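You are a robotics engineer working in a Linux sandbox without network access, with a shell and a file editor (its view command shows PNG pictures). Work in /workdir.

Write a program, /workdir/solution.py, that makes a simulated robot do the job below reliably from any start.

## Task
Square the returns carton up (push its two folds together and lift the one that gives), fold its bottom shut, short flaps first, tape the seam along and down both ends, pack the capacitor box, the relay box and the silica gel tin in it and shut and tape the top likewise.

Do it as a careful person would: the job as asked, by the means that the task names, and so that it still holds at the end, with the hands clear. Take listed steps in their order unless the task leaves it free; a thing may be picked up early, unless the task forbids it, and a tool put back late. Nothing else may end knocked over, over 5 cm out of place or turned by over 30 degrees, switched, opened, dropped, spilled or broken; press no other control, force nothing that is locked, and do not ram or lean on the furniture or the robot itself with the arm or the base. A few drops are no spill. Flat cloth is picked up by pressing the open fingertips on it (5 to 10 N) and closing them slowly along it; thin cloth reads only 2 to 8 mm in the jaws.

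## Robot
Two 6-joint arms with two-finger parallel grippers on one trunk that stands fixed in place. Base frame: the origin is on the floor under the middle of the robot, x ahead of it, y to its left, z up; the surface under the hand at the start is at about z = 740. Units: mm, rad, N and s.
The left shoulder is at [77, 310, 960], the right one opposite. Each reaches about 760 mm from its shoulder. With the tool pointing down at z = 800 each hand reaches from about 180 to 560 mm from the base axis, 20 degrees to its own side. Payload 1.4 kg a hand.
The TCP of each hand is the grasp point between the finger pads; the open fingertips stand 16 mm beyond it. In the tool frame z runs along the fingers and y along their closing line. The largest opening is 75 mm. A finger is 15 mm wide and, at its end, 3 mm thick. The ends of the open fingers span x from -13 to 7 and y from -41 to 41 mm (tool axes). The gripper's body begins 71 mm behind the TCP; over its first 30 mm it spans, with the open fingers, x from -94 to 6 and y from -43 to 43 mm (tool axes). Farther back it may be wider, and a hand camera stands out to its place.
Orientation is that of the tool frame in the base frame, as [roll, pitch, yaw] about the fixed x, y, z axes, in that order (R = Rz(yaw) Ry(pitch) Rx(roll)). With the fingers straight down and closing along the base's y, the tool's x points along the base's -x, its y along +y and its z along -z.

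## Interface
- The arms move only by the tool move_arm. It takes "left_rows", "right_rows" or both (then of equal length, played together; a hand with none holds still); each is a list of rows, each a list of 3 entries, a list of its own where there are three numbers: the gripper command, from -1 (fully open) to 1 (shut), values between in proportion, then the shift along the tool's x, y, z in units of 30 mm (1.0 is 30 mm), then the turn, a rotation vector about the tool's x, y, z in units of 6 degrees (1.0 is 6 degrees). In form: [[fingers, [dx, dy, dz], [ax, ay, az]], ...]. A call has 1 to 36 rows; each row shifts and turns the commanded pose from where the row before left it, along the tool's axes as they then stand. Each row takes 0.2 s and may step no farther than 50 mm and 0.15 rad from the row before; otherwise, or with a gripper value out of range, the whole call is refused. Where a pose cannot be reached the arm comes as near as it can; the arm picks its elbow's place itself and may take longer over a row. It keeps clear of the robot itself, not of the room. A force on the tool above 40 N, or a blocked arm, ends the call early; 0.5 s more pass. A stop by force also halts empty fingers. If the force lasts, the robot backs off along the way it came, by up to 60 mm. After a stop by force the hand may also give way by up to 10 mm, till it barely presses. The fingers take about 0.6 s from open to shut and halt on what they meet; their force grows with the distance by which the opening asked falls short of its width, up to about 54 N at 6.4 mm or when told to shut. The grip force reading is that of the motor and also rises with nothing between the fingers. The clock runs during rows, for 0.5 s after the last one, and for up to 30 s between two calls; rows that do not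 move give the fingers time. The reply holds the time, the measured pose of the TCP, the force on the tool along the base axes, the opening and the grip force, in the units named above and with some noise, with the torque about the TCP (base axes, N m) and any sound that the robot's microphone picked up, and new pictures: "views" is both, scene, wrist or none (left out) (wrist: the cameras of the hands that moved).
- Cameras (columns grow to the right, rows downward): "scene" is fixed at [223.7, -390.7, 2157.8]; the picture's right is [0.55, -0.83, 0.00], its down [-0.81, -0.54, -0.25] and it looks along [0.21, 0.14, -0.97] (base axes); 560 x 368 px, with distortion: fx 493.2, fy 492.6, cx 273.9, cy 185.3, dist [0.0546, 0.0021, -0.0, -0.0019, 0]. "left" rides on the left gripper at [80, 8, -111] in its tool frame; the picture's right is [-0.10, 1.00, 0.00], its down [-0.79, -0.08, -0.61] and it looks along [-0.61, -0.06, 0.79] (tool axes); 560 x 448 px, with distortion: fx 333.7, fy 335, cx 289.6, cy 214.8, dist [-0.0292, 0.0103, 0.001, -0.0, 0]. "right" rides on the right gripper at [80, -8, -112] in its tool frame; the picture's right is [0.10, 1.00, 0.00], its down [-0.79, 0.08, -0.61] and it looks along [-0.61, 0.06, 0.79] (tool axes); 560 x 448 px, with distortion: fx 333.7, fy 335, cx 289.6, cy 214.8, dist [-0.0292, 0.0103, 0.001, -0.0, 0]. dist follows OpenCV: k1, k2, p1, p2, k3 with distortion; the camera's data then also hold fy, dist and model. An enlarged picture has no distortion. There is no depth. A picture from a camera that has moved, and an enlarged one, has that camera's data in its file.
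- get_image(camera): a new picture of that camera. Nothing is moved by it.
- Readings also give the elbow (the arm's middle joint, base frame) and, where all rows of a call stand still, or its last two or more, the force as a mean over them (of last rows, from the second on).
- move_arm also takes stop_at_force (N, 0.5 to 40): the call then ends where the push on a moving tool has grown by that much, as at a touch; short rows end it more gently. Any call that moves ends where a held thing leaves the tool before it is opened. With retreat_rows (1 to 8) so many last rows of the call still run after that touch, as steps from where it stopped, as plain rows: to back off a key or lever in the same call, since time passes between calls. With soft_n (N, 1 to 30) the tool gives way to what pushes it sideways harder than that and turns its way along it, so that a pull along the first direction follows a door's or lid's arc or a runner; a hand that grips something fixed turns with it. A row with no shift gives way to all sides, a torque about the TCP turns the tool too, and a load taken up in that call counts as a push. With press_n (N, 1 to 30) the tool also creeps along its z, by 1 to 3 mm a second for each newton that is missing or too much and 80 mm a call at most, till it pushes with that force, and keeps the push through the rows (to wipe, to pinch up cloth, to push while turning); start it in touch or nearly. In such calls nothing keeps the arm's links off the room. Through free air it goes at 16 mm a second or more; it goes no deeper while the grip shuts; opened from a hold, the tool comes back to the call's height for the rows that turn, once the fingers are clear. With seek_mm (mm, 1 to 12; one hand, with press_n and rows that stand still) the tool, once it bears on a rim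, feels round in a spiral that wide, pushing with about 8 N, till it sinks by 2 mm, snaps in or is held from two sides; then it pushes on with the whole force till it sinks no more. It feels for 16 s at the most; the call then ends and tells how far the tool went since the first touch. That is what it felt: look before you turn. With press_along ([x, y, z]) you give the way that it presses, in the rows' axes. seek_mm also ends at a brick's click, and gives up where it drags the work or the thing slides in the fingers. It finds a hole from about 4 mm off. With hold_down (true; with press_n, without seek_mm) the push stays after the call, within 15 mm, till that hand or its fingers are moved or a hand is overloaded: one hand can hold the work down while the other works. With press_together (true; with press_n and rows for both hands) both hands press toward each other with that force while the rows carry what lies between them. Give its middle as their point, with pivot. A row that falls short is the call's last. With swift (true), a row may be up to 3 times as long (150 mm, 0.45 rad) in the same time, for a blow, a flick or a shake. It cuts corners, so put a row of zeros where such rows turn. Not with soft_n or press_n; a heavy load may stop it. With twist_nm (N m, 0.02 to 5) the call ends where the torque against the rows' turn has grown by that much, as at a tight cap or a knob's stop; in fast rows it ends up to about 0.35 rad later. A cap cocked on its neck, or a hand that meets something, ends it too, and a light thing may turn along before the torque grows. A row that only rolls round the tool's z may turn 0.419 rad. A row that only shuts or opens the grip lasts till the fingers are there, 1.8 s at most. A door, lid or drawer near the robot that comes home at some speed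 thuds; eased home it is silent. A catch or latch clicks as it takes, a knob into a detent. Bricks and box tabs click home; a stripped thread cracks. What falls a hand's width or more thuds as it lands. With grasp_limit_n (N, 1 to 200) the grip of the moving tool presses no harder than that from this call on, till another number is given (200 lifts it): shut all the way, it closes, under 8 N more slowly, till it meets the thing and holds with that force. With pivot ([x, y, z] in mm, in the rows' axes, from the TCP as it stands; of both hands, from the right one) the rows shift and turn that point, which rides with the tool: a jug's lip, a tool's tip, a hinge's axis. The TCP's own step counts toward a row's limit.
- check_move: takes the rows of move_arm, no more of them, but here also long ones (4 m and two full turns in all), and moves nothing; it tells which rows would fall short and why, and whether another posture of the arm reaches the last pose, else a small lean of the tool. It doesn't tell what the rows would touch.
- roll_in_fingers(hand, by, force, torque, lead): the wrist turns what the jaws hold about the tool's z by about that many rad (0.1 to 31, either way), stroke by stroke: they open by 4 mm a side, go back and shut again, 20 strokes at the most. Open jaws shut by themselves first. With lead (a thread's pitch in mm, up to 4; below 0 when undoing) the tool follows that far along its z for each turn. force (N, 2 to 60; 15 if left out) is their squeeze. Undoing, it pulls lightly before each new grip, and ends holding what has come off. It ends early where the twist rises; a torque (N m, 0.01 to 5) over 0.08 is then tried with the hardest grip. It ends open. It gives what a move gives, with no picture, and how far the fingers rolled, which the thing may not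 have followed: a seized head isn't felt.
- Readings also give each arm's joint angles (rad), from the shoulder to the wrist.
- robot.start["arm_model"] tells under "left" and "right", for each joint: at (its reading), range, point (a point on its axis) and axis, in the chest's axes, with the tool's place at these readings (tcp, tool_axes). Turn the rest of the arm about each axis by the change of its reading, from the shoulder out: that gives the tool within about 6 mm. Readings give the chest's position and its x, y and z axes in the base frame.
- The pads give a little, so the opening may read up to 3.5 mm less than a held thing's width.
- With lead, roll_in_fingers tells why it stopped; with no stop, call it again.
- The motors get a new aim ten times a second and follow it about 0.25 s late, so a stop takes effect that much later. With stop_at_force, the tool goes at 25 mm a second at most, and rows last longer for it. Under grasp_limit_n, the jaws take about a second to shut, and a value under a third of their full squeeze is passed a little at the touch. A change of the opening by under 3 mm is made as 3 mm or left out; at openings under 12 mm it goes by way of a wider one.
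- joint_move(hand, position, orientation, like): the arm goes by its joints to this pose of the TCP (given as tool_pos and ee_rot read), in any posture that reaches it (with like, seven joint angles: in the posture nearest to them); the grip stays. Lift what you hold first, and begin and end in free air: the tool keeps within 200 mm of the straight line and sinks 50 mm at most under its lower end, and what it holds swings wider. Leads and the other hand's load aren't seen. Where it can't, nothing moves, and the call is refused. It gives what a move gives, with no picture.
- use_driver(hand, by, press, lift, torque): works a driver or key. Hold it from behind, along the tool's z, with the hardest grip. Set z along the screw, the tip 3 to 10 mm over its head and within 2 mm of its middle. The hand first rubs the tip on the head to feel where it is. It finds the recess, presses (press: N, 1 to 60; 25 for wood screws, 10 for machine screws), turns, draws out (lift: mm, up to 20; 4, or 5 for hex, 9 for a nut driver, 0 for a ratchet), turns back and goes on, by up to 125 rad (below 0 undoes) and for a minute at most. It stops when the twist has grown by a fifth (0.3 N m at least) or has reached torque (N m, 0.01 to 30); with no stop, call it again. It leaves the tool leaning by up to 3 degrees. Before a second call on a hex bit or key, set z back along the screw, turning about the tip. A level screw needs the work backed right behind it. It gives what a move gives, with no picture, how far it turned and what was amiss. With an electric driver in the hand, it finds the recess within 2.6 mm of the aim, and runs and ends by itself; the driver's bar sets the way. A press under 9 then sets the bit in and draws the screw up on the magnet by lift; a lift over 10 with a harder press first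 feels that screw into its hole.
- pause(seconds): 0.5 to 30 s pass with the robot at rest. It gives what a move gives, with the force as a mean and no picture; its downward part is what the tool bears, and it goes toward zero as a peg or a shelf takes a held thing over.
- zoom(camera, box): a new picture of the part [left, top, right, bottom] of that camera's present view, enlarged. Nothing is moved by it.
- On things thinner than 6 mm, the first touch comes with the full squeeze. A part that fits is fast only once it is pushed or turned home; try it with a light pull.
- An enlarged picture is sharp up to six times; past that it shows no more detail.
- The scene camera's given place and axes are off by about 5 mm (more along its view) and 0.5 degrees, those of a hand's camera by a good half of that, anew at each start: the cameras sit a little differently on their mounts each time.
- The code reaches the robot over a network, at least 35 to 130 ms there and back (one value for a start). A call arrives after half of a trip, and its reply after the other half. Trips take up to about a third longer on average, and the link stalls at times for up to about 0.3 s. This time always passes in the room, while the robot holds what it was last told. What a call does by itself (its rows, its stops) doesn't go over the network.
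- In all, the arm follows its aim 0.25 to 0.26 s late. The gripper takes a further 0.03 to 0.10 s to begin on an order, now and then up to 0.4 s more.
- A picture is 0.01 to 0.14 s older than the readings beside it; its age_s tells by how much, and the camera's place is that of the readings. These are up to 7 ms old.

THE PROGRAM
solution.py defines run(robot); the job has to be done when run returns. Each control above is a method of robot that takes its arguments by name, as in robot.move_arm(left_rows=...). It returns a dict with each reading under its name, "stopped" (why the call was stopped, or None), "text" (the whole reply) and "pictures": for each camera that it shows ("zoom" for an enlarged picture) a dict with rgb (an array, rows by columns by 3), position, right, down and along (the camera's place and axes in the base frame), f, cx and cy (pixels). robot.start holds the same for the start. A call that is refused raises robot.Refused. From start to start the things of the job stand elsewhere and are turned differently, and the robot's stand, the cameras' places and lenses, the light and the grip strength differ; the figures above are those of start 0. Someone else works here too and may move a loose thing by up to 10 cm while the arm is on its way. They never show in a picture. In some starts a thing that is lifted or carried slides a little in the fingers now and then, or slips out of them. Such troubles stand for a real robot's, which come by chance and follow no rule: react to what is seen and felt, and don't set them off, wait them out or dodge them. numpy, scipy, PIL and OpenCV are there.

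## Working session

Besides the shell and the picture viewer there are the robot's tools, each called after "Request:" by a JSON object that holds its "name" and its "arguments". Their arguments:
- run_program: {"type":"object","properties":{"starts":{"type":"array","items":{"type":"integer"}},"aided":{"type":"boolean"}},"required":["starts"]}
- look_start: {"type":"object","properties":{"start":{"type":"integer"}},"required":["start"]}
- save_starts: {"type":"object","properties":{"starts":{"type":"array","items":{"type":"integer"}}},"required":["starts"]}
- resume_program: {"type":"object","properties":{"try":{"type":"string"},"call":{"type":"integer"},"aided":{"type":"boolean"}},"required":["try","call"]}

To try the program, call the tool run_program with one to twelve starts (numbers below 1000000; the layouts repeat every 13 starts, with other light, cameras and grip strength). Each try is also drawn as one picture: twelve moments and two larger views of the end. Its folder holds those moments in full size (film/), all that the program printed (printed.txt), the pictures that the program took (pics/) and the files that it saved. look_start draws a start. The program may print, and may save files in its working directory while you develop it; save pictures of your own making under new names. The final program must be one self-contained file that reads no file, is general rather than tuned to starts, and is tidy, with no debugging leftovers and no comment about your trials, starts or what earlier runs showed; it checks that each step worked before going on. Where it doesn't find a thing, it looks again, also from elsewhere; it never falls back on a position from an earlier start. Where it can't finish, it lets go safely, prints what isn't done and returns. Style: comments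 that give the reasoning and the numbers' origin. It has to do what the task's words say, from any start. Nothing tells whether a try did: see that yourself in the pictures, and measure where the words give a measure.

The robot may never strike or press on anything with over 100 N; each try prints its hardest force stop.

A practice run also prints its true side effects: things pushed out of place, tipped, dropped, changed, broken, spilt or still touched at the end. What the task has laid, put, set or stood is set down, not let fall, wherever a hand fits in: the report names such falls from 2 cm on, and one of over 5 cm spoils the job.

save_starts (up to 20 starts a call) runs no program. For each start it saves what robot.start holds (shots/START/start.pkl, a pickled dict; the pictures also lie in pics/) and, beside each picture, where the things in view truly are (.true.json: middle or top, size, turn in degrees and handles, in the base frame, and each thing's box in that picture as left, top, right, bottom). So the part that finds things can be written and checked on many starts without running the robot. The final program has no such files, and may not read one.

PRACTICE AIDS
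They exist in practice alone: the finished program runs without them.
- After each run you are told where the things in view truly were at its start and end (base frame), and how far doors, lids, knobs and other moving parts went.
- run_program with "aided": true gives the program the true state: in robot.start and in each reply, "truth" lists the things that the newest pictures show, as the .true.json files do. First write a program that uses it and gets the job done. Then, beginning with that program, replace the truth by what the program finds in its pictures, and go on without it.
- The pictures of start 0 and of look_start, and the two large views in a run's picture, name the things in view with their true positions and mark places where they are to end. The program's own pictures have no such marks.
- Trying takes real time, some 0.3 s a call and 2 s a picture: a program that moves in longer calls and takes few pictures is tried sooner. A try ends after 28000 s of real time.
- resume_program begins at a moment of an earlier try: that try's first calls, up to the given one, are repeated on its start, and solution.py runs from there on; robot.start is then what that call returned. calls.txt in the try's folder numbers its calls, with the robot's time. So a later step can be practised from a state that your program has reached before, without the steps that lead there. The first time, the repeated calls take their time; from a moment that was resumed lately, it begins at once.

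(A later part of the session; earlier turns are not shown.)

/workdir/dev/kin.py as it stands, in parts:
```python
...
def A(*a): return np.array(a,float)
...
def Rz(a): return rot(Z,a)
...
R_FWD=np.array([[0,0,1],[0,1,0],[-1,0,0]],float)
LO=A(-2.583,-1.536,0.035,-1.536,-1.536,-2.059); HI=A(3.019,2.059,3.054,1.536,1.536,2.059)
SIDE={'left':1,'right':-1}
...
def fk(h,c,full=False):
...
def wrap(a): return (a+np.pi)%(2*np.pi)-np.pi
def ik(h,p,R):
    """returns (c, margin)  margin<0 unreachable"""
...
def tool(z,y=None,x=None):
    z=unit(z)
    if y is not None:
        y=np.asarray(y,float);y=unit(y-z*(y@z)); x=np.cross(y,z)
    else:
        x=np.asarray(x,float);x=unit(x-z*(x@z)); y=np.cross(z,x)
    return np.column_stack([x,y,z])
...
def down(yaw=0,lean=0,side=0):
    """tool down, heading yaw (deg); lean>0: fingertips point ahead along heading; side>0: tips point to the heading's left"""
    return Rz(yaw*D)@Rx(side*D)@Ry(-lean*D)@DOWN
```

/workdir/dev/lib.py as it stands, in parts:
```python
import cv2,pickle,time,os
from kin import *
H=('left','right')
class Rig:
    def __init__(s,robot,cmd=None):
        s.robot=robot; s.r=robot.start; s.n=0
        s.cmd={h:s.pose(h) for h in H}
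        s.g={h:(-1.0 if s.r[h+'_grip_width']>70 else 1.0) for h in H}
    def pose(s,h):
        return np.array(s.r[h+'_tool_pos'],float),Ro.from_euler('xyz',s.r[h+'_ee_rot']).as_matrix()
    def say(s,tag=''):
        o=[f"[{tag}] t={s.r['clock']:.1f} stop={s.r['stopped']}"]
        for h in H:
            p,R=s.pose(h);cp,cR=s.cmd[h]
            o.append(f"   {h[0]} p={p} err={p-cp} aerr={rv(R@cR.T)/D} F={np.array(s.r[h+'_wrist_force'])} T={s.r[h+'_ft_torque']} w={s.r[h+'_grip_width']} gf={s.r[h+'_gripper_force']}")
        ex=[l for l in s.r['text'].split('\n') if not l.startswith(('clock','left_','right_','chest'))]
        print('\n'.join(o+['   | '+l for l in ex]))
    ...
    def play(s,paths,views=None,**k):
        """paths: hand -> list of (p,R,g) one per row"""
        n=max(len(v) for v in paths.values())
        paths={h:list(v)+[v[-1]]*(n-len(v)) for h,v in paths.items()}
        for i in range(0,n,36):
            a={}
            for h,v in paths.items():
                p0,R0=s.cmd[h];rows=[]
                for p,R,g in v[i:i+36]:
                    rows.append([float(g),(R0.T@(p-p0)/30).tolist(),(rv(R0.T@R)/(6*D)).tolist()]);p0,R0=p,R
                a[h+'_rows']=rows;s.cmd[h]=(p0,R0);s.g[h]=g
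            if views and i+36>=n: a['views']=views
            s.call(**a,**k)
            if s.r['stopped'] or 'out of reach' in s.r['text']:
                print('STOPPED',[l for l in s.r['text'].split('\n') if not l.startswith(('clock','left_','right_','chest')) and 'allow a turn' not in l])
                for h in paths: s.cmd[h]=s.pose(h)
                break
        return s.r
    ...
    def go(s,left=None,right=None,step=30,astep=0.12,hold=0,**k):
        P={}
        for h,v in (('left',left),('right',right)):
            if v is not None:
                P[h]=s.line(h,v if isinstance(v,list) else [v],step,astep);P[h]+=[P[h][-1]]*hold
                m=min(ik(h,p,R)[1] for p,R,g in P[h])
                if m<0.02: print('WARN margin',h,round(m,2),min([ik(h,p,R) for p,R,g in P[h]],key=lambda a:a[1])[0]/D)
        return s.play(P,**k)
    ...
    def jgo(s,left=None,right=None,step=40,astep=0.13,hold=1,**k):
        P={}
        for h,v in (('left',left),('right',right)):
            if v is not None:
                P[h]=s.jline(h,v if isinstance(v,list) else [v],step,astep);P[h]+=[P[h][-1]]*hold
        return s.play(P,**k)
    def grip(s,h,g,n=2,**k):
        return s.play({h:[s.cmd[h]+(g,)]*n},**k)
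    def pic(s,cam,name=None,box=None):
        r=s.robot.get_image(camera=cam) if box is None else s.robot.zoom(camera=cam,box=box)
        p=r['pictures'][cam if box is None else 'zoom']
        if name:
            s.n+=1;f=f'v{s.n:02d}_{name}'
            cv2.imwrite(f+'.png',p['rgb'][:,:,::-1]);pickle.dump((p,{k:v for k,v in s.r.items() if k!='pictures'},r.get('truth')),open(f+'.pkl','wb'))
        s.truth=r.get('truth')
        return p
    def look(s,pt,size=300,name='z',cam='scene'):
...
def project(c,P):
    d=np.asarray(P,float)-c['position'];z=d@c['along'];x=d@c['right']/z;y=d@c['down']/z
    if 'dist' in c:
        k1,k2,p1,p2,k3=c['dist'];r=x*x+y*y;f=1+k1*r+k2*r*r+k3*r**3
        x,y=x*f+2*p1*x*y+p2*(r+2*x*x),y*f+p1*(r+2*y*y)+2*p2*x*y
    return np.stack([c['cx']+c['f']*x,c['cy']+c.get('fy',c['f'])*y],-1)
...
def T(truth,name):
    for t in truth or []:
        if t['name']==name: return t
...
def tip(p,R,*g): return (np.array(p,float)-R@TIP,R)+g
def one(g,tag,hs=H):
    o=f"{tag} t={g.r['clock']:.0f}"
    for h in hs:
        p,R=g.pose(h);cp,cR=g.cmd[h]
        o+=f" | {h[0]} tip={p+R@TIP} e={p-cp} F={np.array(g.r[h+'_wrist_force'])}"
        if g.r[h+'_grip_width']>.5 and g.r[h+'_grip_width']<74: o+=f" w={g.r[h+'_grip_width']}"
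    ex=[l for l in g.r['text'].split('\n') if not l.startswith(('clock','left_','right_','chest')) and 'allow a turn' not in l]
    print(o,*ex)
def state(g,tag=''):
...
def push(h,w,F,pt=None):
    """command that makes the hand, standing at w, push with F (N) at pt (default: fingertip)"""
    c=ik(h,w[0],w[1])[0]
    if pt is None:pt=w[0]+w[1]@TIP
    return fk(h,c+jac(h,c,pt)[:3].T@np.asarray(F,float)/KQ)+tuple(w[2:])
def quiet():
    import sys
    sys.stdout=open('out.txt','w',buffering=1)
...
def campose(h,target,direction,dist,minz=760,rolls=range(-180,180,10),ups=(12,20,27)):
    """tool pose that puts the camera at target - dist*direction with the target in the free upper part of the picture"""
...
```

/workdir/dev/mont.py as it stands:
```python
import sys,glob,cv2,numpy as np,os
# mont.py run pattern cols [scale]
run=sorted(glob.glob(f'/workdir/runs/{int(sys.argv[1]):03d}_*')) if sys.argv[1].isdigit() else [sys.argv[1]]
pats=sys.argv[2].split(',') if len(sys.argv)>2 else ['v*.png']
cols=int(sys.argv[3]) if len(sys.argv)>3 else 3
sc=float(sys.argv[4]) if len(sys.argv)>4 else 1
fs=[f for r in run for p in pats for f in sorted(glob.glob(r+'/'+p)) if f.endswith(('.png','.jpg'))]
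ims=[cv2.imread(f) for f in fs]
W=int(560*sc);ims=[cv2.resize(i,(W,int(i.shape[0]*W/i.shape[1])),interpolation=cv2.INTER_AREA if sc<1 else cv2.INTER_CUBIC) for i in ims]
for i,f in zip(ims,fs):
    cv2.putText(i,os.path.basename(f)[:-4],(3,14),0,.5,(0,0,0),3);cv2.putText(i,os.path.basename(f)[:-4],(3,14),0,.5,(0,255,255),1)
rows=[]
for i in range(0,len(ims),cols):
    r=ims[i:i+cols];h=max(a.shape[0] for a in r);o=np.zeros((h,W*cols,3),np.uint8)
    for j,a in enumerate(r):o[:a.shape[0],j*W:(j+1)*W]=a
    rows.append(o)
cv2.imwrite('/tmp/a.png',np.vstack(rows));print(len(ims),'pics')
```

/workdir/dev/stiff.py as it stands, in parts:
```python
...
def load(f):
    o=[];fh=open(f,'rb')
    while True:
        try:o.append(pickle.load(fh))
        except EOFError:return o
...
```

```bash
cd /workdir; cat runs/016*/out.txt | cut -c1-330; cat > /tmp/h.py <<'E'
import sys,glob; sys.path.insert(0,'/workdir/dev')
from lib import *
ims=[]
for f in sorted(glob.glob('/workdir/runs/016*/v*z.pkl')):
    c,r,_=pickle.load(open(f,'rb'));im=cv2.resize(c['rgb'][:,:,::-1],None,fx=1.5,fy=1.5)
    im=np.clip(255*(im/255.)**.6,0,255).astype(np.uint8)
    p=np.array(r['right_tool_pos']);R=Ro.from_euler('xyz',r['right_ee_rot']).as_matrix()
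    for z in range(-220,21,20):
        for t in range(-100,121,20):
            q=A(t,0,z) if len(ims)==0 else A(0,t,z)
            u=project(c,p+R@q)*1.5
            cv2.circle(im,tuple(int(v) for v in u),2 if t and z else 3,(0,0,255) if t and z else (0,255,0),-1)
    ims.append(im)
cv2.imwrite('/tmp/a.png',np.hstack([i[:,100:-100] for i in ims]))
E
python /tmp/h.py
```

```text
(no output)
```

View /tmp/a.png

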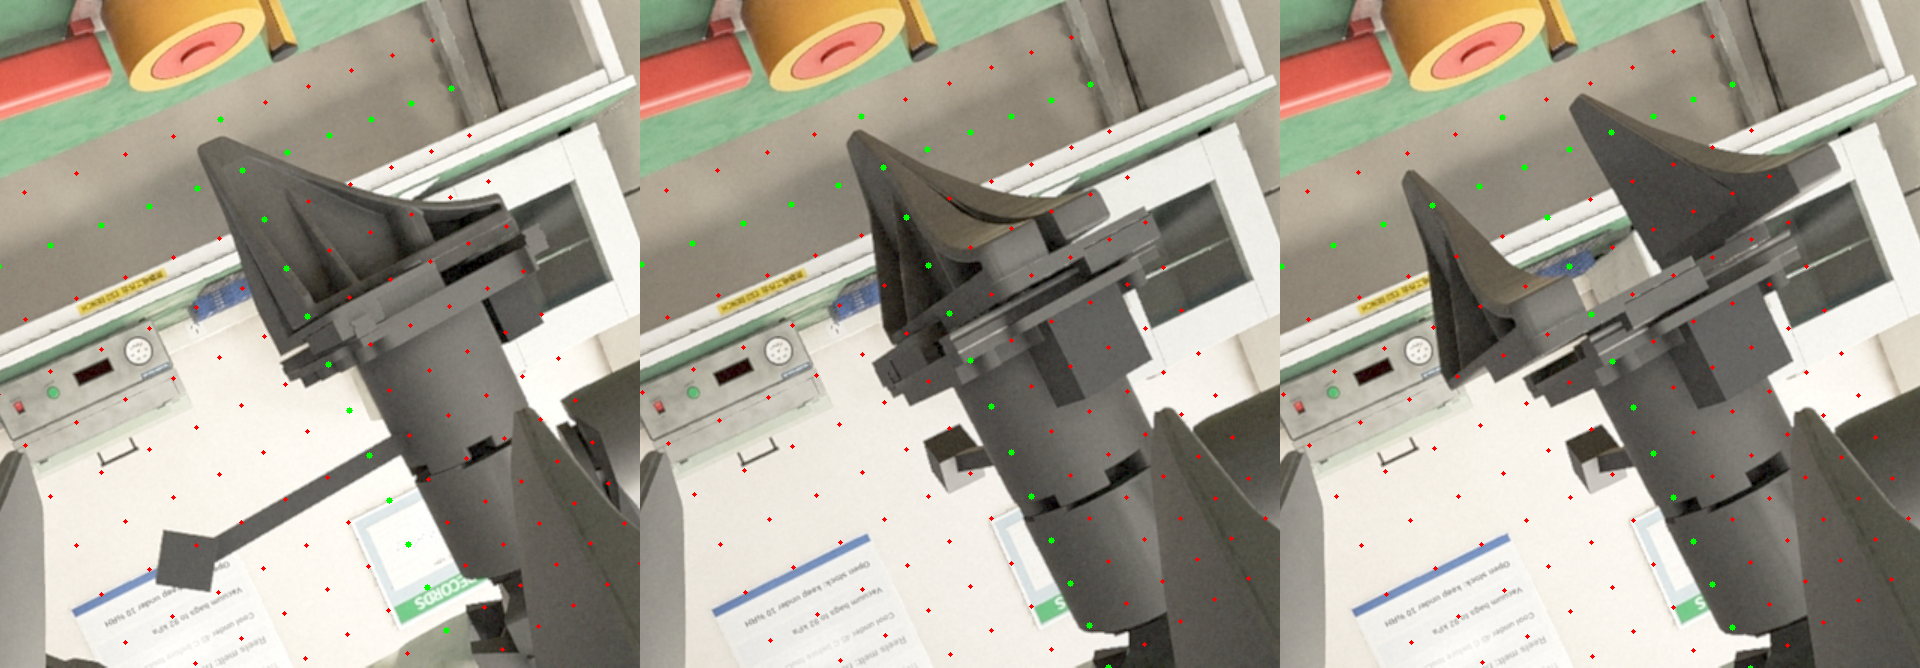

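```bash
cd /workdir; cat > dev/geo.py <<'E'
from kin import *
_F=A([-7,1.5,12,4],[2,1.5,12,4],[-14,3,-6,6],[0,3,-6,6],[-26,5,-28,8],[-3,7,-28,9],[-50,9,-50,10],[-25,10,-52,13],[-5,11,-52,13],[-80,10,-62,12])
_B=A(*[[x,y,-78,14] for x in(-80,-44,-8) for y in(-32,0,32)],*[[-44,0,z,31] for z in(-105,-135,-165)],[-80,0,-100,18],[15,0,-120,9],[45,0,-120,9])
NAMES=['tip']*2+['f1']*2+['f2']*2+['f3']*4
NAMES=NAMES*2+['plate']*9+['motor']*4+['stalk']*2+['cam']+['wrist']*2+['fore']*5+['upper']*3
def handballs(h,g):
    a=37.5*(1-g)/2;f=_F+A(0,a,0,0)
    return np.vstack([f,f*A(1,-1,1,1),_B,[84,8*SIDE[h],-117,20]])
def balls(h,p,R,g):
    b=handballs(h,g);c=ik(h,p,R)[0];P=fk(h,c,True)[2]
    arm=[P[4]+(P[3]-P[4])*t for t in(.5,1)]+[P[3]+(P[2]-P[3])*t for t in(.2,.4,.6,.8,1)]+[P[2]+(P[1]-P[2])*t for t in(.3,.6,.9)]
    return np.vstack([b[:,:3]@R.T+p,arm]),np.r_[b[:,3],36,38,36,36,36,42,48,42,42,50]
def box(c,size,R=np.eye(3),name=''): return (np.array(c,float),np.array(size,float)/2,R,name)
TABLE=box((500,0,640),(3000,3000,200),name='table')
def gaps(B,boxes):
    P,r=B;out=[]
    for c,hs,R,n in boxes:
        q=np.abs((P-c)@R)-hs;d=np.linalg.norm(np.maximum(q,0),axis=1)+np.minimum(q.max(1),0)-r
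        out.append(d)
    return np.array(out)
def worst(h,p,R,g,boxes,skip=()):
    d=gaps(balls(h,p,R,g),boxes)
    for i,n in enumerate(NAMES):
        if n in skip:d[:,i]=999
    i,j=np.unravel_index(d.argmin(),d.shape);return round(d[i,j],1),boxes[i][3],NAMES[j]
def armgap(B1,B2):
    return (np.linalg.norm(B1[0][:,None]-B2[0],axis=2)-B1[1][:,None]-B2[1]).min()
def carton(C,M,th=90,bot=(0,0,0,0),top=(0,0,0,0)):
    """C: middle of the front wall's outer face; M columns u,v(toward top flaps),n(inward); flaps front,right,back,left"""
    e=A(np.cos(th*D),0,np.sin(th*D));k=[A(-118,0,2),A(118,0,2)];k+=[k[1]+166*e,k[0]+166*e];o=[]
    for i,n in enumerate('FRKL'):
        a,b=k[i],k[(i+1)%4];L=np.linalg.norm(b-a);d=(b-a)/L;inn=np.cross(d,Y);m=(a+b)/2
        o.append(box(C+M@m,(L+4,101,4),M@np.column_stack([d,Y,inn]),n+'W'))
        for s,ang,t in((-1,bot[i],'BF'),(1,top[i],'TF')):
            f=s*Y*np.cos(ang*D)+inn*np.sin(ang*D);l=85 if i%2==0 else 82
            o.append(box(C+M@(m+s*Y*51+f*l/2),(L-3,l,4),M@np.column_stack([d,f,np.cross(d,f)]),n+t))
    return o
def ikv(h,p,R):
    """vectorised: p (...,3), R (...,3,3) -> joints, margin"""
    w=p-R@A(44,0,166.3)-A(60,300*SIDE[h],960)
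    a1=np.arctan2(w[...,1],w[...,0]);c,s=np.cos(a1)[...,None],np.sin(a1)[...,None]
    N=R@R_FWD.T;M0=c*N[...,0,:]+s*N[...,1,:];M1=-s*N[...,0,:]+c*N[...,1,:];M2=N[...,2,:]
    pitch=np.arctan2(-M2[...,0],M0[...,0]);yaw=np.arcsin(np.clip(M1[...,0],-1,1));roll=np.arctan2(-M1[...,2],M1[...,1])
    x=np.hypot(w[...,0],w[...,1])-74*np.cos(pitch)-20;z=w[...,2]+74*np.sin(pitch)
    d=np.hypot(x,z);l1,l2=264,np.hypot(245,60);e=np.arccos(np.clip((d*d-l1*l1-l2*l2)/(2*l1*l2),-1,1))
    a2=np.arctan2(x,z)-np.arctan2(l2*np.sin(e),l1+l2*np.cos(e));a3=e+np.arctan2(60,245);a4=wrap(pitch-(a2+a3-np.pi/2))
    c=np.stack([a1,a2,a3,a4,yaw,roll],-1)
    return c,np.minimum(np.minimum((c-LO)[...,1:].min(-1),(HI-c)[...,1:].min(-1)),(l1+l2-d)/200)
E
sed -i 's/^from kin import \*/from kin import *\nfrom geo import */' dev/lib.py
cat > /tmp/s.py <<'E'
import sys; sys.path.insert(0,'/workdir/dev')
from lib import *
import itertools
def gunR(t,psi):
    gx=-(np.cos(psi*D)*Z+np.sin(psi*D)*t);gy=-(np.cos(psi*D)*t-np.sin(psi*D)*Z);return np.column_stack([gx,gy,np.cross(gx,gy)])
def grasp(gx,lam,flip):
    z=A(np.sin(lam*D),0,-np.cos(lam*D));return A(gx-138,31,0),tool(z,y=Y*(-1 if flip else 1))
xs=np.arange(380,561,20);ys=np.arange(-320,-40,20)
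G=np.stack(np.meshgrid(xs,ys,indexing='ij'),-1)
for ztop in (930,848):
  for flip in (0,1):
    res=[]
    for hd in range(0,360,15):
      t=Rz(hd*D)@X;best=(-9,)
      for lam in (-30,-15,0,15,30,45):
        for gx in(-60,-90):
          gp,gR=grasp(gx,lam,flip);m=np.full(G.shape[:2],9.)
          for s,dz,psi in ((-134,-45,10),(-134,14,20),(0,14,40),(120,14,55),(134,-10,85),(134,-50,95)):
            M=gunR(t,psi);p=np.concatenate([G,np.full(G.shape[:2]+(1,),ztop+dz)],-1)+s*t+M@gp
            m=np.minimum(m,ikv('right',p,np.broadcast_to(M@gR,p.shape[:2]+(3,3)))[1])
          i=np.unravel_index(m.argmax(),m.shape)
          best=max(best,((m>.08).sum(),round(m.max(),2),lam,gx,tuple(int(a) for a in G[i])))
      if best[1]>0: print(ztop,'flip',flip,'travel',hd,'n',int(best[0]),*best[1:])
E
python /tmp/s.py
```

```text
930 flip 0 travel 150 n 0 0.02 30 -60 (440, -320)
930 flip 0 travel 165 n 0 0.03 30 -60 (420, -220)
930 flip 0 travel 180 n 0 0.03 30 -60 (400, -120)
930 flip 1 travel 45 n 2 0.12 -15 -60 (420, -320)
930 flip 1 travel 60 n 27 0.24 -15 -60 (460, -320)
930 flip 1 travel 75 n 75 0.38 -15 -60 (500, -280)
930 flip 1 travel 90 n 112 0.38 -15 -60 (480, -180)
930 flip 1 travel 105 n 108 0.43 -15 -90 (420, -100)
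930 flip 1 travel 120 n 79 0.37 15 -90 (560, -140)
930 flip 1 travel 135 n 30 0.25 15 -90 (540, -60)
930 flip 1 travel 150 n 0 0.01 30 -60 (440, -320)
848 flip 0 travel 150 n 0 0.05 15 -60 (420, -320)
848 flip 0 travel 165 n 2 0.15 30 -90 (440, -240)
848 flip 0 travel 180 n 2 0.1 30 -60 (380, -140)
848 flip 0 travel 195 n 1 0.11 45 -60 (380, -80)
848 flip 1 travel 60 n 1 0.11 0 -90 (380, -320)
848 flip 1 travel 75 n 27 0.3 0 -60 (460, -320)
848 flip 1 travel 90 n 73 0.38 0 -60 (540, -280)
848 flip 1 travel 105 n 73 0.37 0 -60 (480, -140)
848 flip 1 travel 120 n 58 0.34 15 -90 (540, -120)
848 flip 1 travel 135 n 10 0.22 30 -90 (560, -60)
848 flip 1 travel 150 n 5 0.21 30 -60 (400, -320)
848 flip 1 travel 165 n 6 0.18 45 -60 (420, -240)
848 flip 1 travel 180 n 6 0.17 45 -60 (400, -140)
848 flip 1 travel 195 n 0 0.05 45 -60 (380, -80)
```

```bash
cd /workdir; python - <<'E'
s=open('dev/lib.py').read()
s=s.replace("""        paths={h:list(v)+[v[-1]]*(n-len(v)) for h,v in paths.items()}
""","""        paths={h:list(v)+[v[-1]]*(n-len(v)) for h,v in paths.items()}
        for h,v in paths.items():
            w=min(worst(h,p,R,g,s.world,('tip','f1'))for p,R,g in v)
            if w[0]<0:
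                print('COLLIDES',h,w)
                if w[0]<-8: raise SystemExit
""").replace("s.robot=robot; s.r=robot.start; s.n=0","s.robot=robot; s.r=robot.start; s.n=0; s.world=[TABLE]")
s+='''
def gunR(t,psi):
    gx=-(np.cos(psi*D)*Z+np.sin(psi*D)*t);gy=-(np.cos(psi*D)*t-np.sin(psi*D)*Z);return np.column_stack([gx,gy,np.cross(gx,gy)])
def grasp(gx,lam,flip):
    z=A(np.sin(lam*D),0,-np.cos(lam*D));return A(gx,-17,0),tool(z,y=Y*(-1 if flip else 1))
ROLLER=A(138,-48,0)
'''
open('dev/lib.py','w').write(s)
E
cat > solution.py <<'E'
import sys; sys.path.insert(0,'/workdir/dev')
from lib import *
import lib
def run(robot):
    quiet();lib.GUN=True
    g=Rig(robot)
    G=A(496,-468,769);M=Rz(-12*D)
    gp,gR=grasp(-55,0,0)
    W=lambda G,M,dz=0:(G+M@gp+dz*Z,M@gR)
    g.jgo(right=W(G,M,100));g.pic('right','r')
    g.go(right=W(G,M,-2),hold=1,step=15);g.grip('right',1);one(g,'grip',['right']);state(g)
    g.go(right=W(G,M,25),hold=2,step=8);one(g,'lift',['right']);state(g);g.pic('right','r')
    M2=Rz(55*D)
    g.go(right=[W(G,Rz(a*D),25) for a in range(-5,56,10)]+[W(G,M2,0)],hold=2,step=10);one(g,'down',['right']);state(g)
    g.grip('right',-1);g.go(right=W(G,M2,90),step=20)
    g.jgo(right=(A(350,-500,950),down(-40)));g.look(G,350,'s')
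    t=T(g.truth,'red tape gun');print(t)
    if t:G=A(*t['centre']);M2=Rz(t['yaw']*D)
    gp,gR=grasp(-60,0,1)
    g.jgo(right=W(G,M2,100));g.go(right=W(G,M2,-4),hold=1,step=15);g.grip('right',1);one(g,'grip',['right'])
    g.go(right=W(G,M2,60),hold=2,step=8);one(g,'lift',['right']);state(g)
    g.go(right=W(G,M2,230),step=25)
    def at_(P,psi):
        M=gunR(Y,psi);return W(P-M@ROLLER,M)
    P=A(500,-250,860)
    g.jgo(right=at_(P,40),left=campose('left',P+A(0,0,20),A(0.2,-1,0),300,minz=800),hold=3);g.say('up');state(g)
    g.pic('left','l');g.look(P+A(0,0,10),120,'lz','left');g.look(P+A(0,0,80),350,'s');g.pic('right','r')
E
```

```text
(no output)
```

Request:
{"name": "run_program", "arguments": {"starts": [6], "aided": true}}

```text
start 6: the program ran to its end; ended at 40 s after 27 calls; force stops 0; side effects: w gun is still touched; picture: runs/017_start6/film.png
truly, at the start (base frame, mm): returns carton middle [491.0, -7.0, 742.0], turned -85.0 degrees; capacitor box middle [599.0, 328.0, 769.0], turned -21.0 degrees; returns carton inside top [446.0, -11.0, 828.0], turned -85.0 degrees; relay box middle [494.0, 263.0, 766.0], turned -79.0 degrees; silica gel tin middle [611.0, 190.0, 769.0], turned -178.0 degrees; returns carton front bottom flap middle [397.0, -15.0, 742.0], turned to 0.0 degrees (shut 90.0, open 0.0); returns carton left bottom flap middle [398.0, 21.0, 749.0], turned to 0.0 degrees (shut 90.0, open 0.0); returns carton back bottom flap middle [412.0, -184.0, 752.0], turned to 0.0 degrees (shut 90.0, open 0.0); returns carton left wall middle [488.0, 28.0, 749.0], turned to 2.0 degrees (shut 90.0, open 0.0); returns carton back wall middle [505.0, -176.0, 752.0], turned to 178.0 degrees (shut 90.0, open 0.0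); returns carton left top flap middle [578.0, 36.0, 749.0], turned to 0.0 degrees (shut 90.0, open 0.0); returns carton front top flap middle [584.0, 1.0, 742.0], turned to 0.0 degrees (shut 90.0, open 0.0); returns board middle [492.0, 263.0, 744.0], turned -79.0 degrees; returns carton back top flap middle [599.0, -168.0, 752.0], turned to 0.0 degrees (shut 90.0, open 0.0)
truly, at the end (base frame, mm): capacitor box middle [599.0, 328.0, 769.0], turned -21.0 degrees; relay box middle [494.0, 263.0, 766.0], turned -79.0 degrees; silica gel tin middle [611.0, 190.0, 769.0], turned -178.0 degrees; red tape gun middle [490.0, -186.0, 999.0], turned -97.0 degrees; returns carton back bottom flap middle [412.0, -184.0, 752.0], turned to 0.0 degrees (shut 90.0, open 0.0); returns carton front bottom flap middle [397.0, -15.0, 742.0], turned to 0.0 degrees (shut 90.0, open 0.0); returns carton back wall middle [505.0, -176.0, 752.0], turned to 178.0 degrees (shut 90.0, open 0.0); returns carton left bottom flap middle [398.0, 21.0, 749.0], turned to 0.0 degrees (shut 90.0, open 0.0); returns carton left wall middle [488.0, 28.0, 749.0], turned to 2.0 degrees (shut 90.0, open 0.0); returns carton back top flap middle [599.0, -168.0, 752.0], turned to 0.0 degrees (shut 90.0, open 0.0); returns carton front top flap middle [584.0, 1.0, 742.0], turned to 0.0 degrees (shut 90.0, open 0.0); returns carton left top flap middle [578.0, 36.0, 749.0], turned to 0.0 degrees (shut 90.0, open 0.0); returns board middle [492.0, 263.0, 744.0], turned -79.0 degrees; leaflet middle [861.0, -127.0, 873.0], turned -102.0 degrees
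truly, parts that move: returns carton front bottom flap turns from 90 (shut) to 0 (open) degrees: 0 at the start, 0 to 0 on the way, 0 at the end; returns carton left bottom flap turns from 90 (shut) to 0 (open) degrees: 0 at the start, 0 to 0 on the way, 0 at the end; returns carton back bottom flap turns from 90 (shut) to 0 (open) degrees: 0 at the start, 0 to 0 on the way, 0 at the end; returns carton left wall turns from 90 (shut) to 0 (open) degrees: 2 at the start, 2 to 2 on the way, 2 at the end; returns carton back wall turns from 90 (shut) to 0 (open) degrees: 178 at the start, 178 to 178 on the way, 178 at the end; returns carton left top flap turns from 90 (shut) to 0 (open) degrees: 0 at the start, 0 to 0 on the way, 0 at the end; returns carton front top flap turns from 90 (shut) to 0 (open) degrees: 0 at the start, 0 to 0 on the way, 0 at the end; returns carton back top flap turns from 90 (shut) to 0 (open) degrees: 0 at the start, 0 to 0 on the way, 0 at the end
```

```bash
cd /workdir; cat runs/017*/out.txt | cut -c1-250; python dev/mont.py 17 'v*.png' 3
```

```text
grip t=8 | r tip=[ 440.8 -475.9  751.8] e=[-0.8 -1.9  0.8] F=[1.  0.3 3.6] w=21.8
   STATE  gun=[502.0, -467.0, 769.0] yaw=-13.0 tilt=0 C=[491.0, -7.0, 742.0] yaw=-85.0 tilt=0 RW=2
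lift t=10 | r tip=[ 437.7 -473.8  774. ] e=[-3.7  0.1 -4. ] F=[ 0.6 -0.2 -5.3] w=21.8
   STATE  gun=[499.0, -465.0, 788.0] yaw=-12.0 tilt=1 C=[491.0, -7.0, 742.0] yaw=-85.0 tilt=0 RW=2
down t=14 | r tip=[ 478.1 -523.7  754.3] e=[-1.9 -3.1  1.4] F=[ 2.4 -1.   2.7] w=21.8
   STATE  gun=[498.0, -460.0, 771.0] yaw=55.0 tilt=3 C=[491.0, -7.0, 742.0] yaw=-85.0 tilt=0 RW=2
{'name': 'red tape gun', 'centre': [497.0, -460.0, 769.0], 'size': [307.0, 125.0, 58.0], 'yaw': 55.0, 'tilt': 0, 'foot_top_z': [740.0, 798.0], 'handles': [[458.0, -547.0, 769.0]]}
grip t=28 | r tip=[ 475.7 -523.5  747.7] e=[ 0.9 -2.1 -1.3] F=[0.3 0.2 0.7] w=21.8
lift t=30 | r tip=[ 472.4 -525.4  807.3] e=[-2.1 -3.6 -5.8] F=[ 0.7 -0.3 -3.9] w=21.8
   STATE  gun=[492.0, -462.0, 826.0] yaw=56.0 tilt=2 C=[491.0, -7.0, 742.0] yaw=-85.0 tilt=0 RW=2
WARN margin right -0.35 [-33.1  58.   13.8 108.2  -0.   91.9]
STOPPED ['right hand out of reach, approached as far as the arm can: row 6 (row 6: joint 4 at its end (1 is at the shoulder); short by 27.0 mm and 0.0 rad)']
[up] t=39.4 stop=None
   l p=[444.1 -88.3 915.5] err=[-1.2 -0.4 -1. ] aerr=[0.3 0.  0.1] F=[-0.6  0.2  0.4] T=[-0.04, 0.02, 0.0] w=74.9 gf=0.0
   r p=[ 489.2 -136.  1043.7] err=[-10.8  10.5  12.1] aerr=[3.6 4.7 0.6] F=[ 1.5  0.8 -4.1] T=[0.27, -0.06, 0.03] w=21.8 gf=59.7
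   | left joints allow a turn about the tool's z of: [1.396, -2.618]
   | right joints allow a turn about the tool's z of: [2.618, -1.396]
   STATE  gun=[490.0, -186.0, 999.0] yaw=-97.0 tilt=82 C=[491.0, -7.0, 742.0] yaw=-85.0 tilt=0 LW=2 RW=2
7 pics
```

View /tmp/a.png

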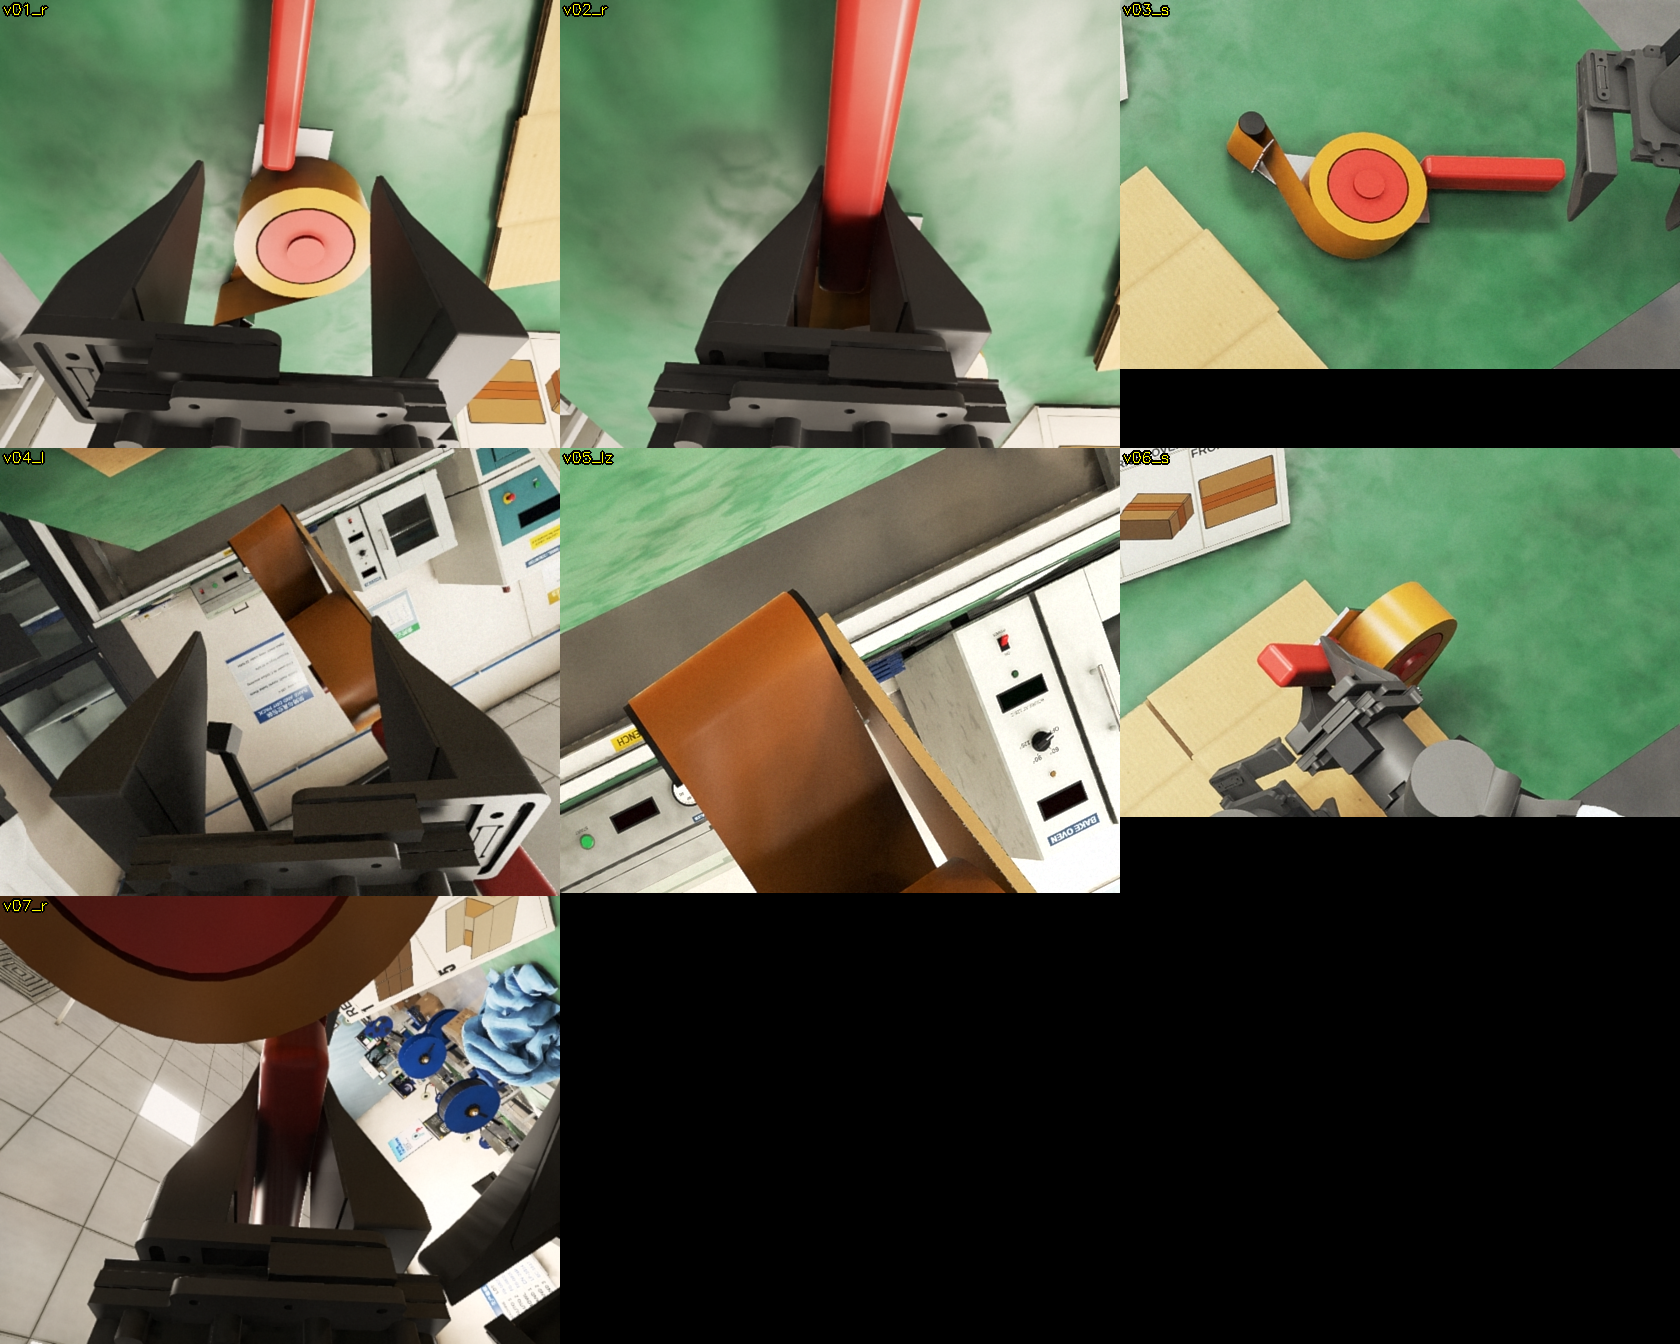

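```bash
cd /workdir; tail -n 3 runs/017*/calls.txt; cat >> dev/lib.py <<'E'
def sync(g,h,p,R):
    g.r=g.robot.joint_move(hand=h,position=list(map(float,p)),orientation=Ro.from_matrix(R).as_euler('xyz').tolist());g.cmd[h]=(np.array(p,float),R)
def tapes(g):
    t=g.robot.check_move(right_rows=[[g.g['right'],[0,0,0],[0,0,0]]]).get('truth') or []
    return [x['name'] for x in t]
E
cat > solution.py <<'E'
import sys; sys.path.insert(0,'/workdir/dev')
from lib import *
import lib
def run(robot):
    quiet();lib.GUN=True
    g=Rig(robot)
    gp,gR=grasp(-60,0,1);gp=gp+A(0,0,-4)
    def at_(P,psi):
        M=gunR(Y,psi);return (P+M@(gp-ROLLER),M@gR)
    def rol():
        p,R=g.pose('right');M=R@gR.T;return p+M@(ROLLER-gp)
    RL=down(-30,25)
    sync(g,'left',*tip(A(480,70,860),RL))
    sync(g,'right',*at_(A(505,-270,810),40));one(g,'pre');print(rol())
    g.go(left=tip(A(480,70,740),RL,1),step=10,hold=1)
    g.go(right=at_(A(505,-270,755),40),step=5,stop_at_force=4);one(g,'touch');print(rol());state(g)
    z=rol()[2]
    g.look(A(505,-270,760),150,'s')
    sync_=lambda:None
    for y in (-270,-250,-220,-170):
        g.go(right=at_(A(505,y,z-4),40),step=8,hold=2);one(g,y);print(rol());state(g)
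        g.look(A(505,-250,760),200,'s')
    print(tapes(g))
    g.go(right=at_(A(505,-140,z+40),40),step=8,hold=2);one(g,'up');print(rol());state(g)
    g.look(A(505,-220,760),200,'s')
E
```

```text
25 39.8 s zoom
26 40.0 s zoom
27 40.1 s get_image
```

Request:
{"name": "resume_program", "arguments": {"try": "017_start6", "call": 27, "aided": true}}

```text
start 6: the program ran to its end; ended at 58 s after 23 calls; force stops 0; side effects: w carton left is still touched; w gun is still touched; picture: runs/018_start6/film.png
truly, at the start (base frame, mm): returns carton middle [491.0, -7.0, 742.0], turned -85.0 degrees; capacitor box middle [599.0, 328.0, 769.0], turned -21.0 degrees; returns carton inside top [446.0, -11.0, 828.0], turned -85.0 degrees; relay box middle [494.0, 263.0, 766.0], turned -79.0 degrees; silica gel tin middle [611.0, 190.0, 769.0], turned -178.0 degrees; returns carton front bottom flap middle [397.0, -15.0, 742.0], turned to 0.0 degrees (shut 90.0, open 0.0); returns carton left bottom flap middle [398.0, 21.0, 749.0], turned to 0.0 degrees (shut 90.0, open 0.0); returns carton back bottom flap middle [412.0, -184.0, 752.0], turned to 0.0 degrees (shut 90.0, open 0.0); returns carton left wall middle [488.0, 28.0, 749.0], turned to 2.0 degrees (shut 90.0, open 0.0); returns carton back wall middle [505.0, -176.0, 752.0], turned to 178.0 degrees (shut 90.0, open 0.0); returns carton left top flap middle [578.0, 36.0, 749.0], turned to 0.0 degrees (shut 90.0, open 0.0); returns carton front top flap middle [584.0, 1.0, 742.0], turned to 0.0 degrees (shut 90.0, open 0.0); returns board middle [492.0, 263.0, 744.0], turned -79.0 degrees; returns carton back top flap middle [599.0, -168.0, 752.0], turned to 0.0 degrees (shut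 90.0, open 0.0)
truly, at the end (base frame, mm): returns carton middle [491.0, -7.0, 742.0], turned -85.0 degrees; capacitor box middle [599.0, 328.0, 769.0], turned -21.0 degrees; relay box middle [494.0, 263.0, 766.0], turned -79.0 degrees; silica gel tin middle [611.0, 190.0, 769.0], turned -178.0 degrees; returns carton left wall middle [488.0, 28.0, 749.0], turned to 2.0 degrees (shut 90.0, open 0.0); red tape gun middle [514.0, -90.0, 936.0], turned -92.0 degrees; returns carton left bottom flap middle [399.0, 21.0, 749.0], turned to 0.0 degrees (shut 90.0, open 0.0); returns carton left top flap middle [578.0, 35.0, 749.0], turned to 0.0 degrees (shut 90.0, open 0.0); returns carton front bottom flap middle [398.0, -15.0, 742.0], turned to 0.0 degrees (shut 90.0, open 0.0); returns carton front top flap middle [585.0, 1.0, 742.0], turned to 0.0 degrees (shut 90.0, open 0.0); returns board middle [492.0, 263.0, 744.0], turned -79.0 degrees; returns carton back wall middle [505.0, -176.0, 752.0], turned to 178.0 degrees (shut 90.0, open 0.0); returns carton back top flap middle [599.0, -169.0, 752.0], turned to 0.0 degrees (shut 90.0, open 0.0); returns carton back bottom flap middle [412.0, -184.0, 752.0], turned to 0.0 degrees (shut 90.0, open 0.0); leaflet middle [861.0, -127.0, 873.0], turned -102.0 degrees
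truly, parts that move: returns carton front bottom flap turns from 90 (shut) to 0 (open) degrees: 0 at the start, 0 to 0 on the way, 0 at the end; returns carton left bottom flap turns from 90 (shut) to 0 (open) degrees: 0 at the start, 0 to 0 on the way, 0 at the end; returns carton back bottom flap turns from 90 (shut) to 0 (open) degrees: 0 at the start, 0 to 0 on the way, 0 at the end; returns carton left wall turns from 90 (shut) to 0 (open) degrees: 2 at the start, 2 to 2 on the way, 2 at the end; returns carton back wall turns from 90 (shut) to 0 (open) degrees: 178 at the start, 178 to 178 on the way, 178 at the end; returns carton left top flap turns from 90 (shut) to 0 (open) degrees: 0 at the start, 0 to 0 on the way, 0 at the end; returns carton front top flap turns from 90 (shut) to 0 (open) degrees: 0 at the start, 0 to 0 on the way, 0 at the end; returns carton back top flap turns from 90 (shut) to 0 (open) degrees: 0 at the start, 0 to 0 on the way, 0 at the end
```

```bash
cd /workdir; cat runs/018*/out.txt | cut -c1-250; python dev/mont.py 18 'v*.png' 3
```

```text
pre t=42 | l tip=[480.1  70.  859.6] e=[ 0.1  0.1 -0.4] F=[-2.6  0.7 -1.1] | r tip=[ 523.3 -164.5  969.8] e=[ -1.8   0.1 -13.3] F=[-0.6  0.5 -2.3] w=21.8
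[ 494.2 -267.   795.4]
STOPPED ["stopped in row 8 (right hand): the force on the tool changed by as much as was asked; the commanded pose now lies on the row's line, as far along as the tool got"]
touch t=48 | l tip=[479.8  70.  751.3] e=[-0.2 -0.  11.3] F=[-1.5  0.2  6.6] | r tip=[ 523.4 -165.   945.3] e=[0. 0. 0.] F=[ 0.5  0.9 -1.4] w=21.8 stopped in row 8 (right hand): the force on the tool changed by as much as was asked; the commanded pos
[ 496.7 -271.   772.7]
   STATE  gun=[510.0, -218.0, 904.0] yaw=-94.0 tilt=84 C=[491.0, -7.0, 742.0] yaw=-85.0 tilt=0 LW=2
-270 t=49 | l tip=[479.9  70.  751.4] e=[-0.1 -0.  11.4] F=[-0.2  1.   4.9] | r tip=[ 524.9 -165.5  944.3] e=[-0.1 -0.9  1.7] F=[-1.6 -0.4  0.5] w=21.8
[ 505.1 -273.1  771.7]
   STATE  gun=[513.0, -220.0, 903.0] yaw=-92.0 tilt=87 C=[491.0, -7.0, 742.0] yaw=-85.0 tilt=0 LW=2
-250 t=51 | l tip=[479.9  70.  751.4] e=[-0.1 -0.  11.4] F=[-0.7  1.   5.9] | r tip=[ 524.9 -146.9  943.6] e=[-0.1 -2.2  0.9] F=[-1.7 -1.8  0.8] w=21.8
[ 504.9 -254.4  770.9]
   STATE  gun=[514.0, -202.0, 902.0] yaw=-92.0 tilt=87 C=[491.0, -7.0, 742.0] yaw=-85.0 tilt=0 LW=2
-220 t=53 | l tip=[479.9  70.1 751.4] e=[-0.1  0.1 11.4] F=[-1.7  0.   5.5] | r tip=[ 524.7 -116.6  942.8] e=[-0.3 -1.9  0.3] F=[-1.7 -2.   0.9] w=21.8
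[ 503.5 -224.4  770.5]
   STATE  gun=[514.0, -172.0, 902.0] yaw=-92.0 tilt=87 C=[491.0, -7.0, 742.0] yaw=-85.0 tilt=0 LW=2
-170 t=56 | l tip=[479.9  70.  751.4] e=[-0.1 -0.  11.4] F=[-0.7  0.1  5.2] | r tip=[524.9 -66.5 941.8] e=[-0.1 -1.9 -0.7] F=[-1.7 -0.7  0.5] w=21.8
[ 503.4 -174.2  769.4]
   STATE  gun=[514.0, -123.0, 902.0] yaw=-92.0 tilt=87 C=[491.0, -7.0, 742.0] yaw=-85.0 tilt=0 LW=2
['returns carton', 'capacitor box', 'returns carton inside', 'relay box', 'silica gel tin', 'returns carton left wall', 'red tape gun', 'returns carton left bottom flap', 'returns carton left top flap', 'returns carton front bottom flap', 'returns ca
up t=58 | l tip=[479.9  70.  751.4] e=[-0.1 -0.  11.4] F=[-1.4  1.5  5.2] | r tip=[524.7 -34.8 978.4] e=[-0.3 -0.3 -7.8] F=[-1.2 -1.9 -3.7] w=21.8
[ 501.1 -138.9  804.1]
   STATE  gun=[514.0, -90.0, 936.0] yaw=-92.0 tilt=86 C=[491.0, -7.0, 742.0] yaw=-85.0 tilt=0 LW=2
6 pics
```

View /tmp/a.png

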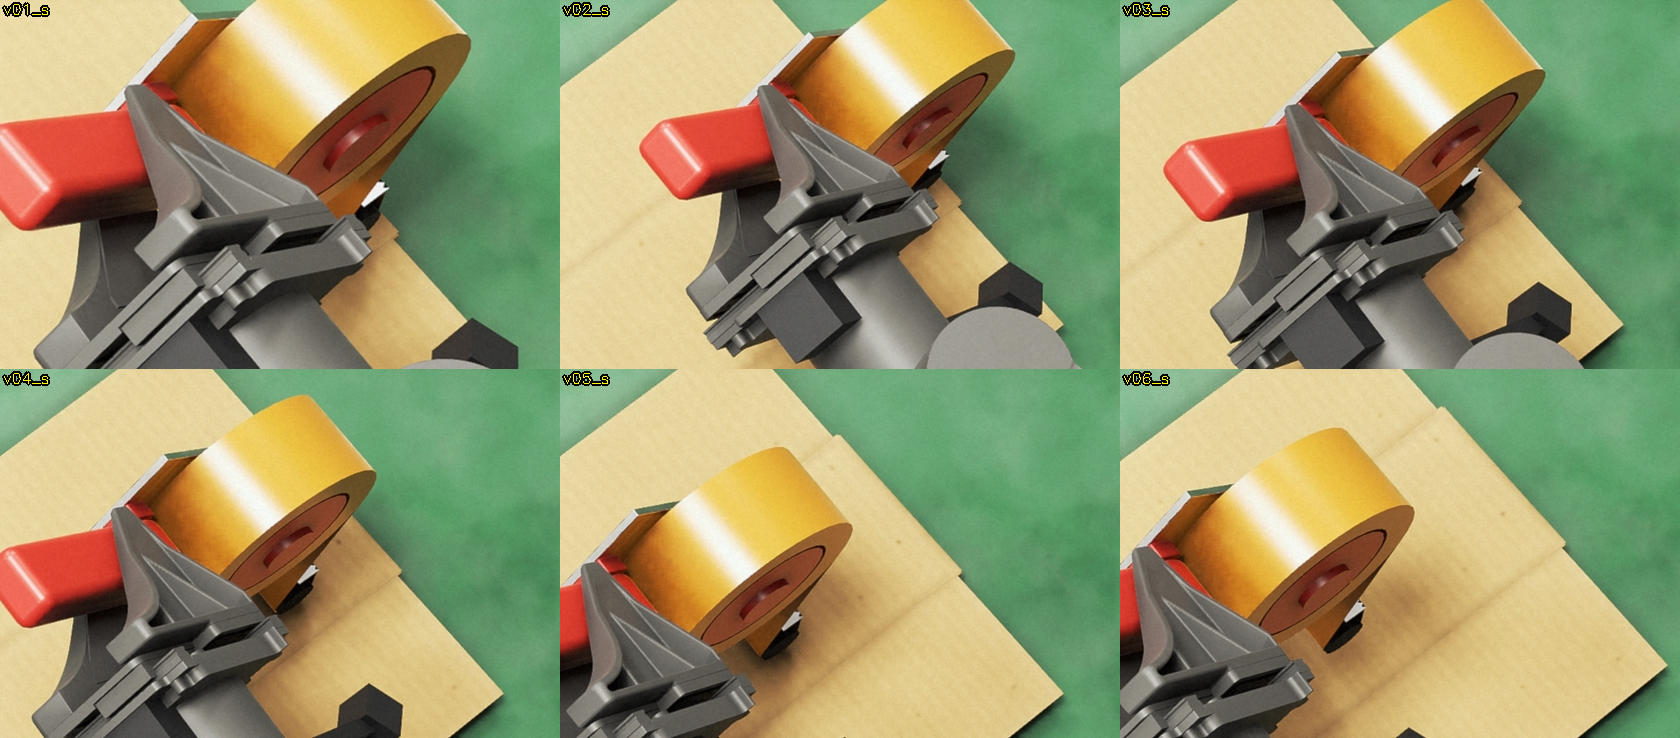

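```bash
cd /workdir; cat > solution.py <<'E'
import sys; sys.path.insert(0,'/workdir/dev')
from lib import *
import lib
def run(robot):
    quiet();lib.GUN=True
    g=Rig(robot)
    gp,gR=grasp(-60,0,1);gp=gp+A(0,0,-4)
    def at_(P,psi,f=0):
        M=gunR(Y,psi);w=(P+M@(gp-ROLLER),M@gR)
        w=push('right',w,4*Z,P+M@(A(10,0,0)-ROLLER))
        return push('right',w,-f*Z,P)
    def rol():
        p,R=g.pose('right');M=R@gR.T;return p+M@(ROLLER-gp)
    P=A(505,-240,768)
    sync(g,'left',*campose('left',P,A(.6,-.8,-.2),300,minz=775))
    sync(g,'right',*at_(A(505,-270,800),40));one(g,'pre',['right']);print(rol())
    g.look(A(505,-270,800),110,'l','left')
    g.go(right=at_(A(505,-270,768),40),step=5,hold=1)
    for y,f in ((-270,12),(-250,12),(-210,12),(-170,20)):
        g.go(right=at_(A(505,y,768),40,f),step=8,hold=2);one(g,y,['right']);print(rol());state(g)
        g.look(A(505,y-10,770),110,'l','left')
    g.go(right=at_(A(505,-140,810),40),step=8,hold=2);one(g,'up',['right']);print(rol());state(g)
    g.look(A(505,-220,760),200,'s')
E
```

```text
(no output)
```

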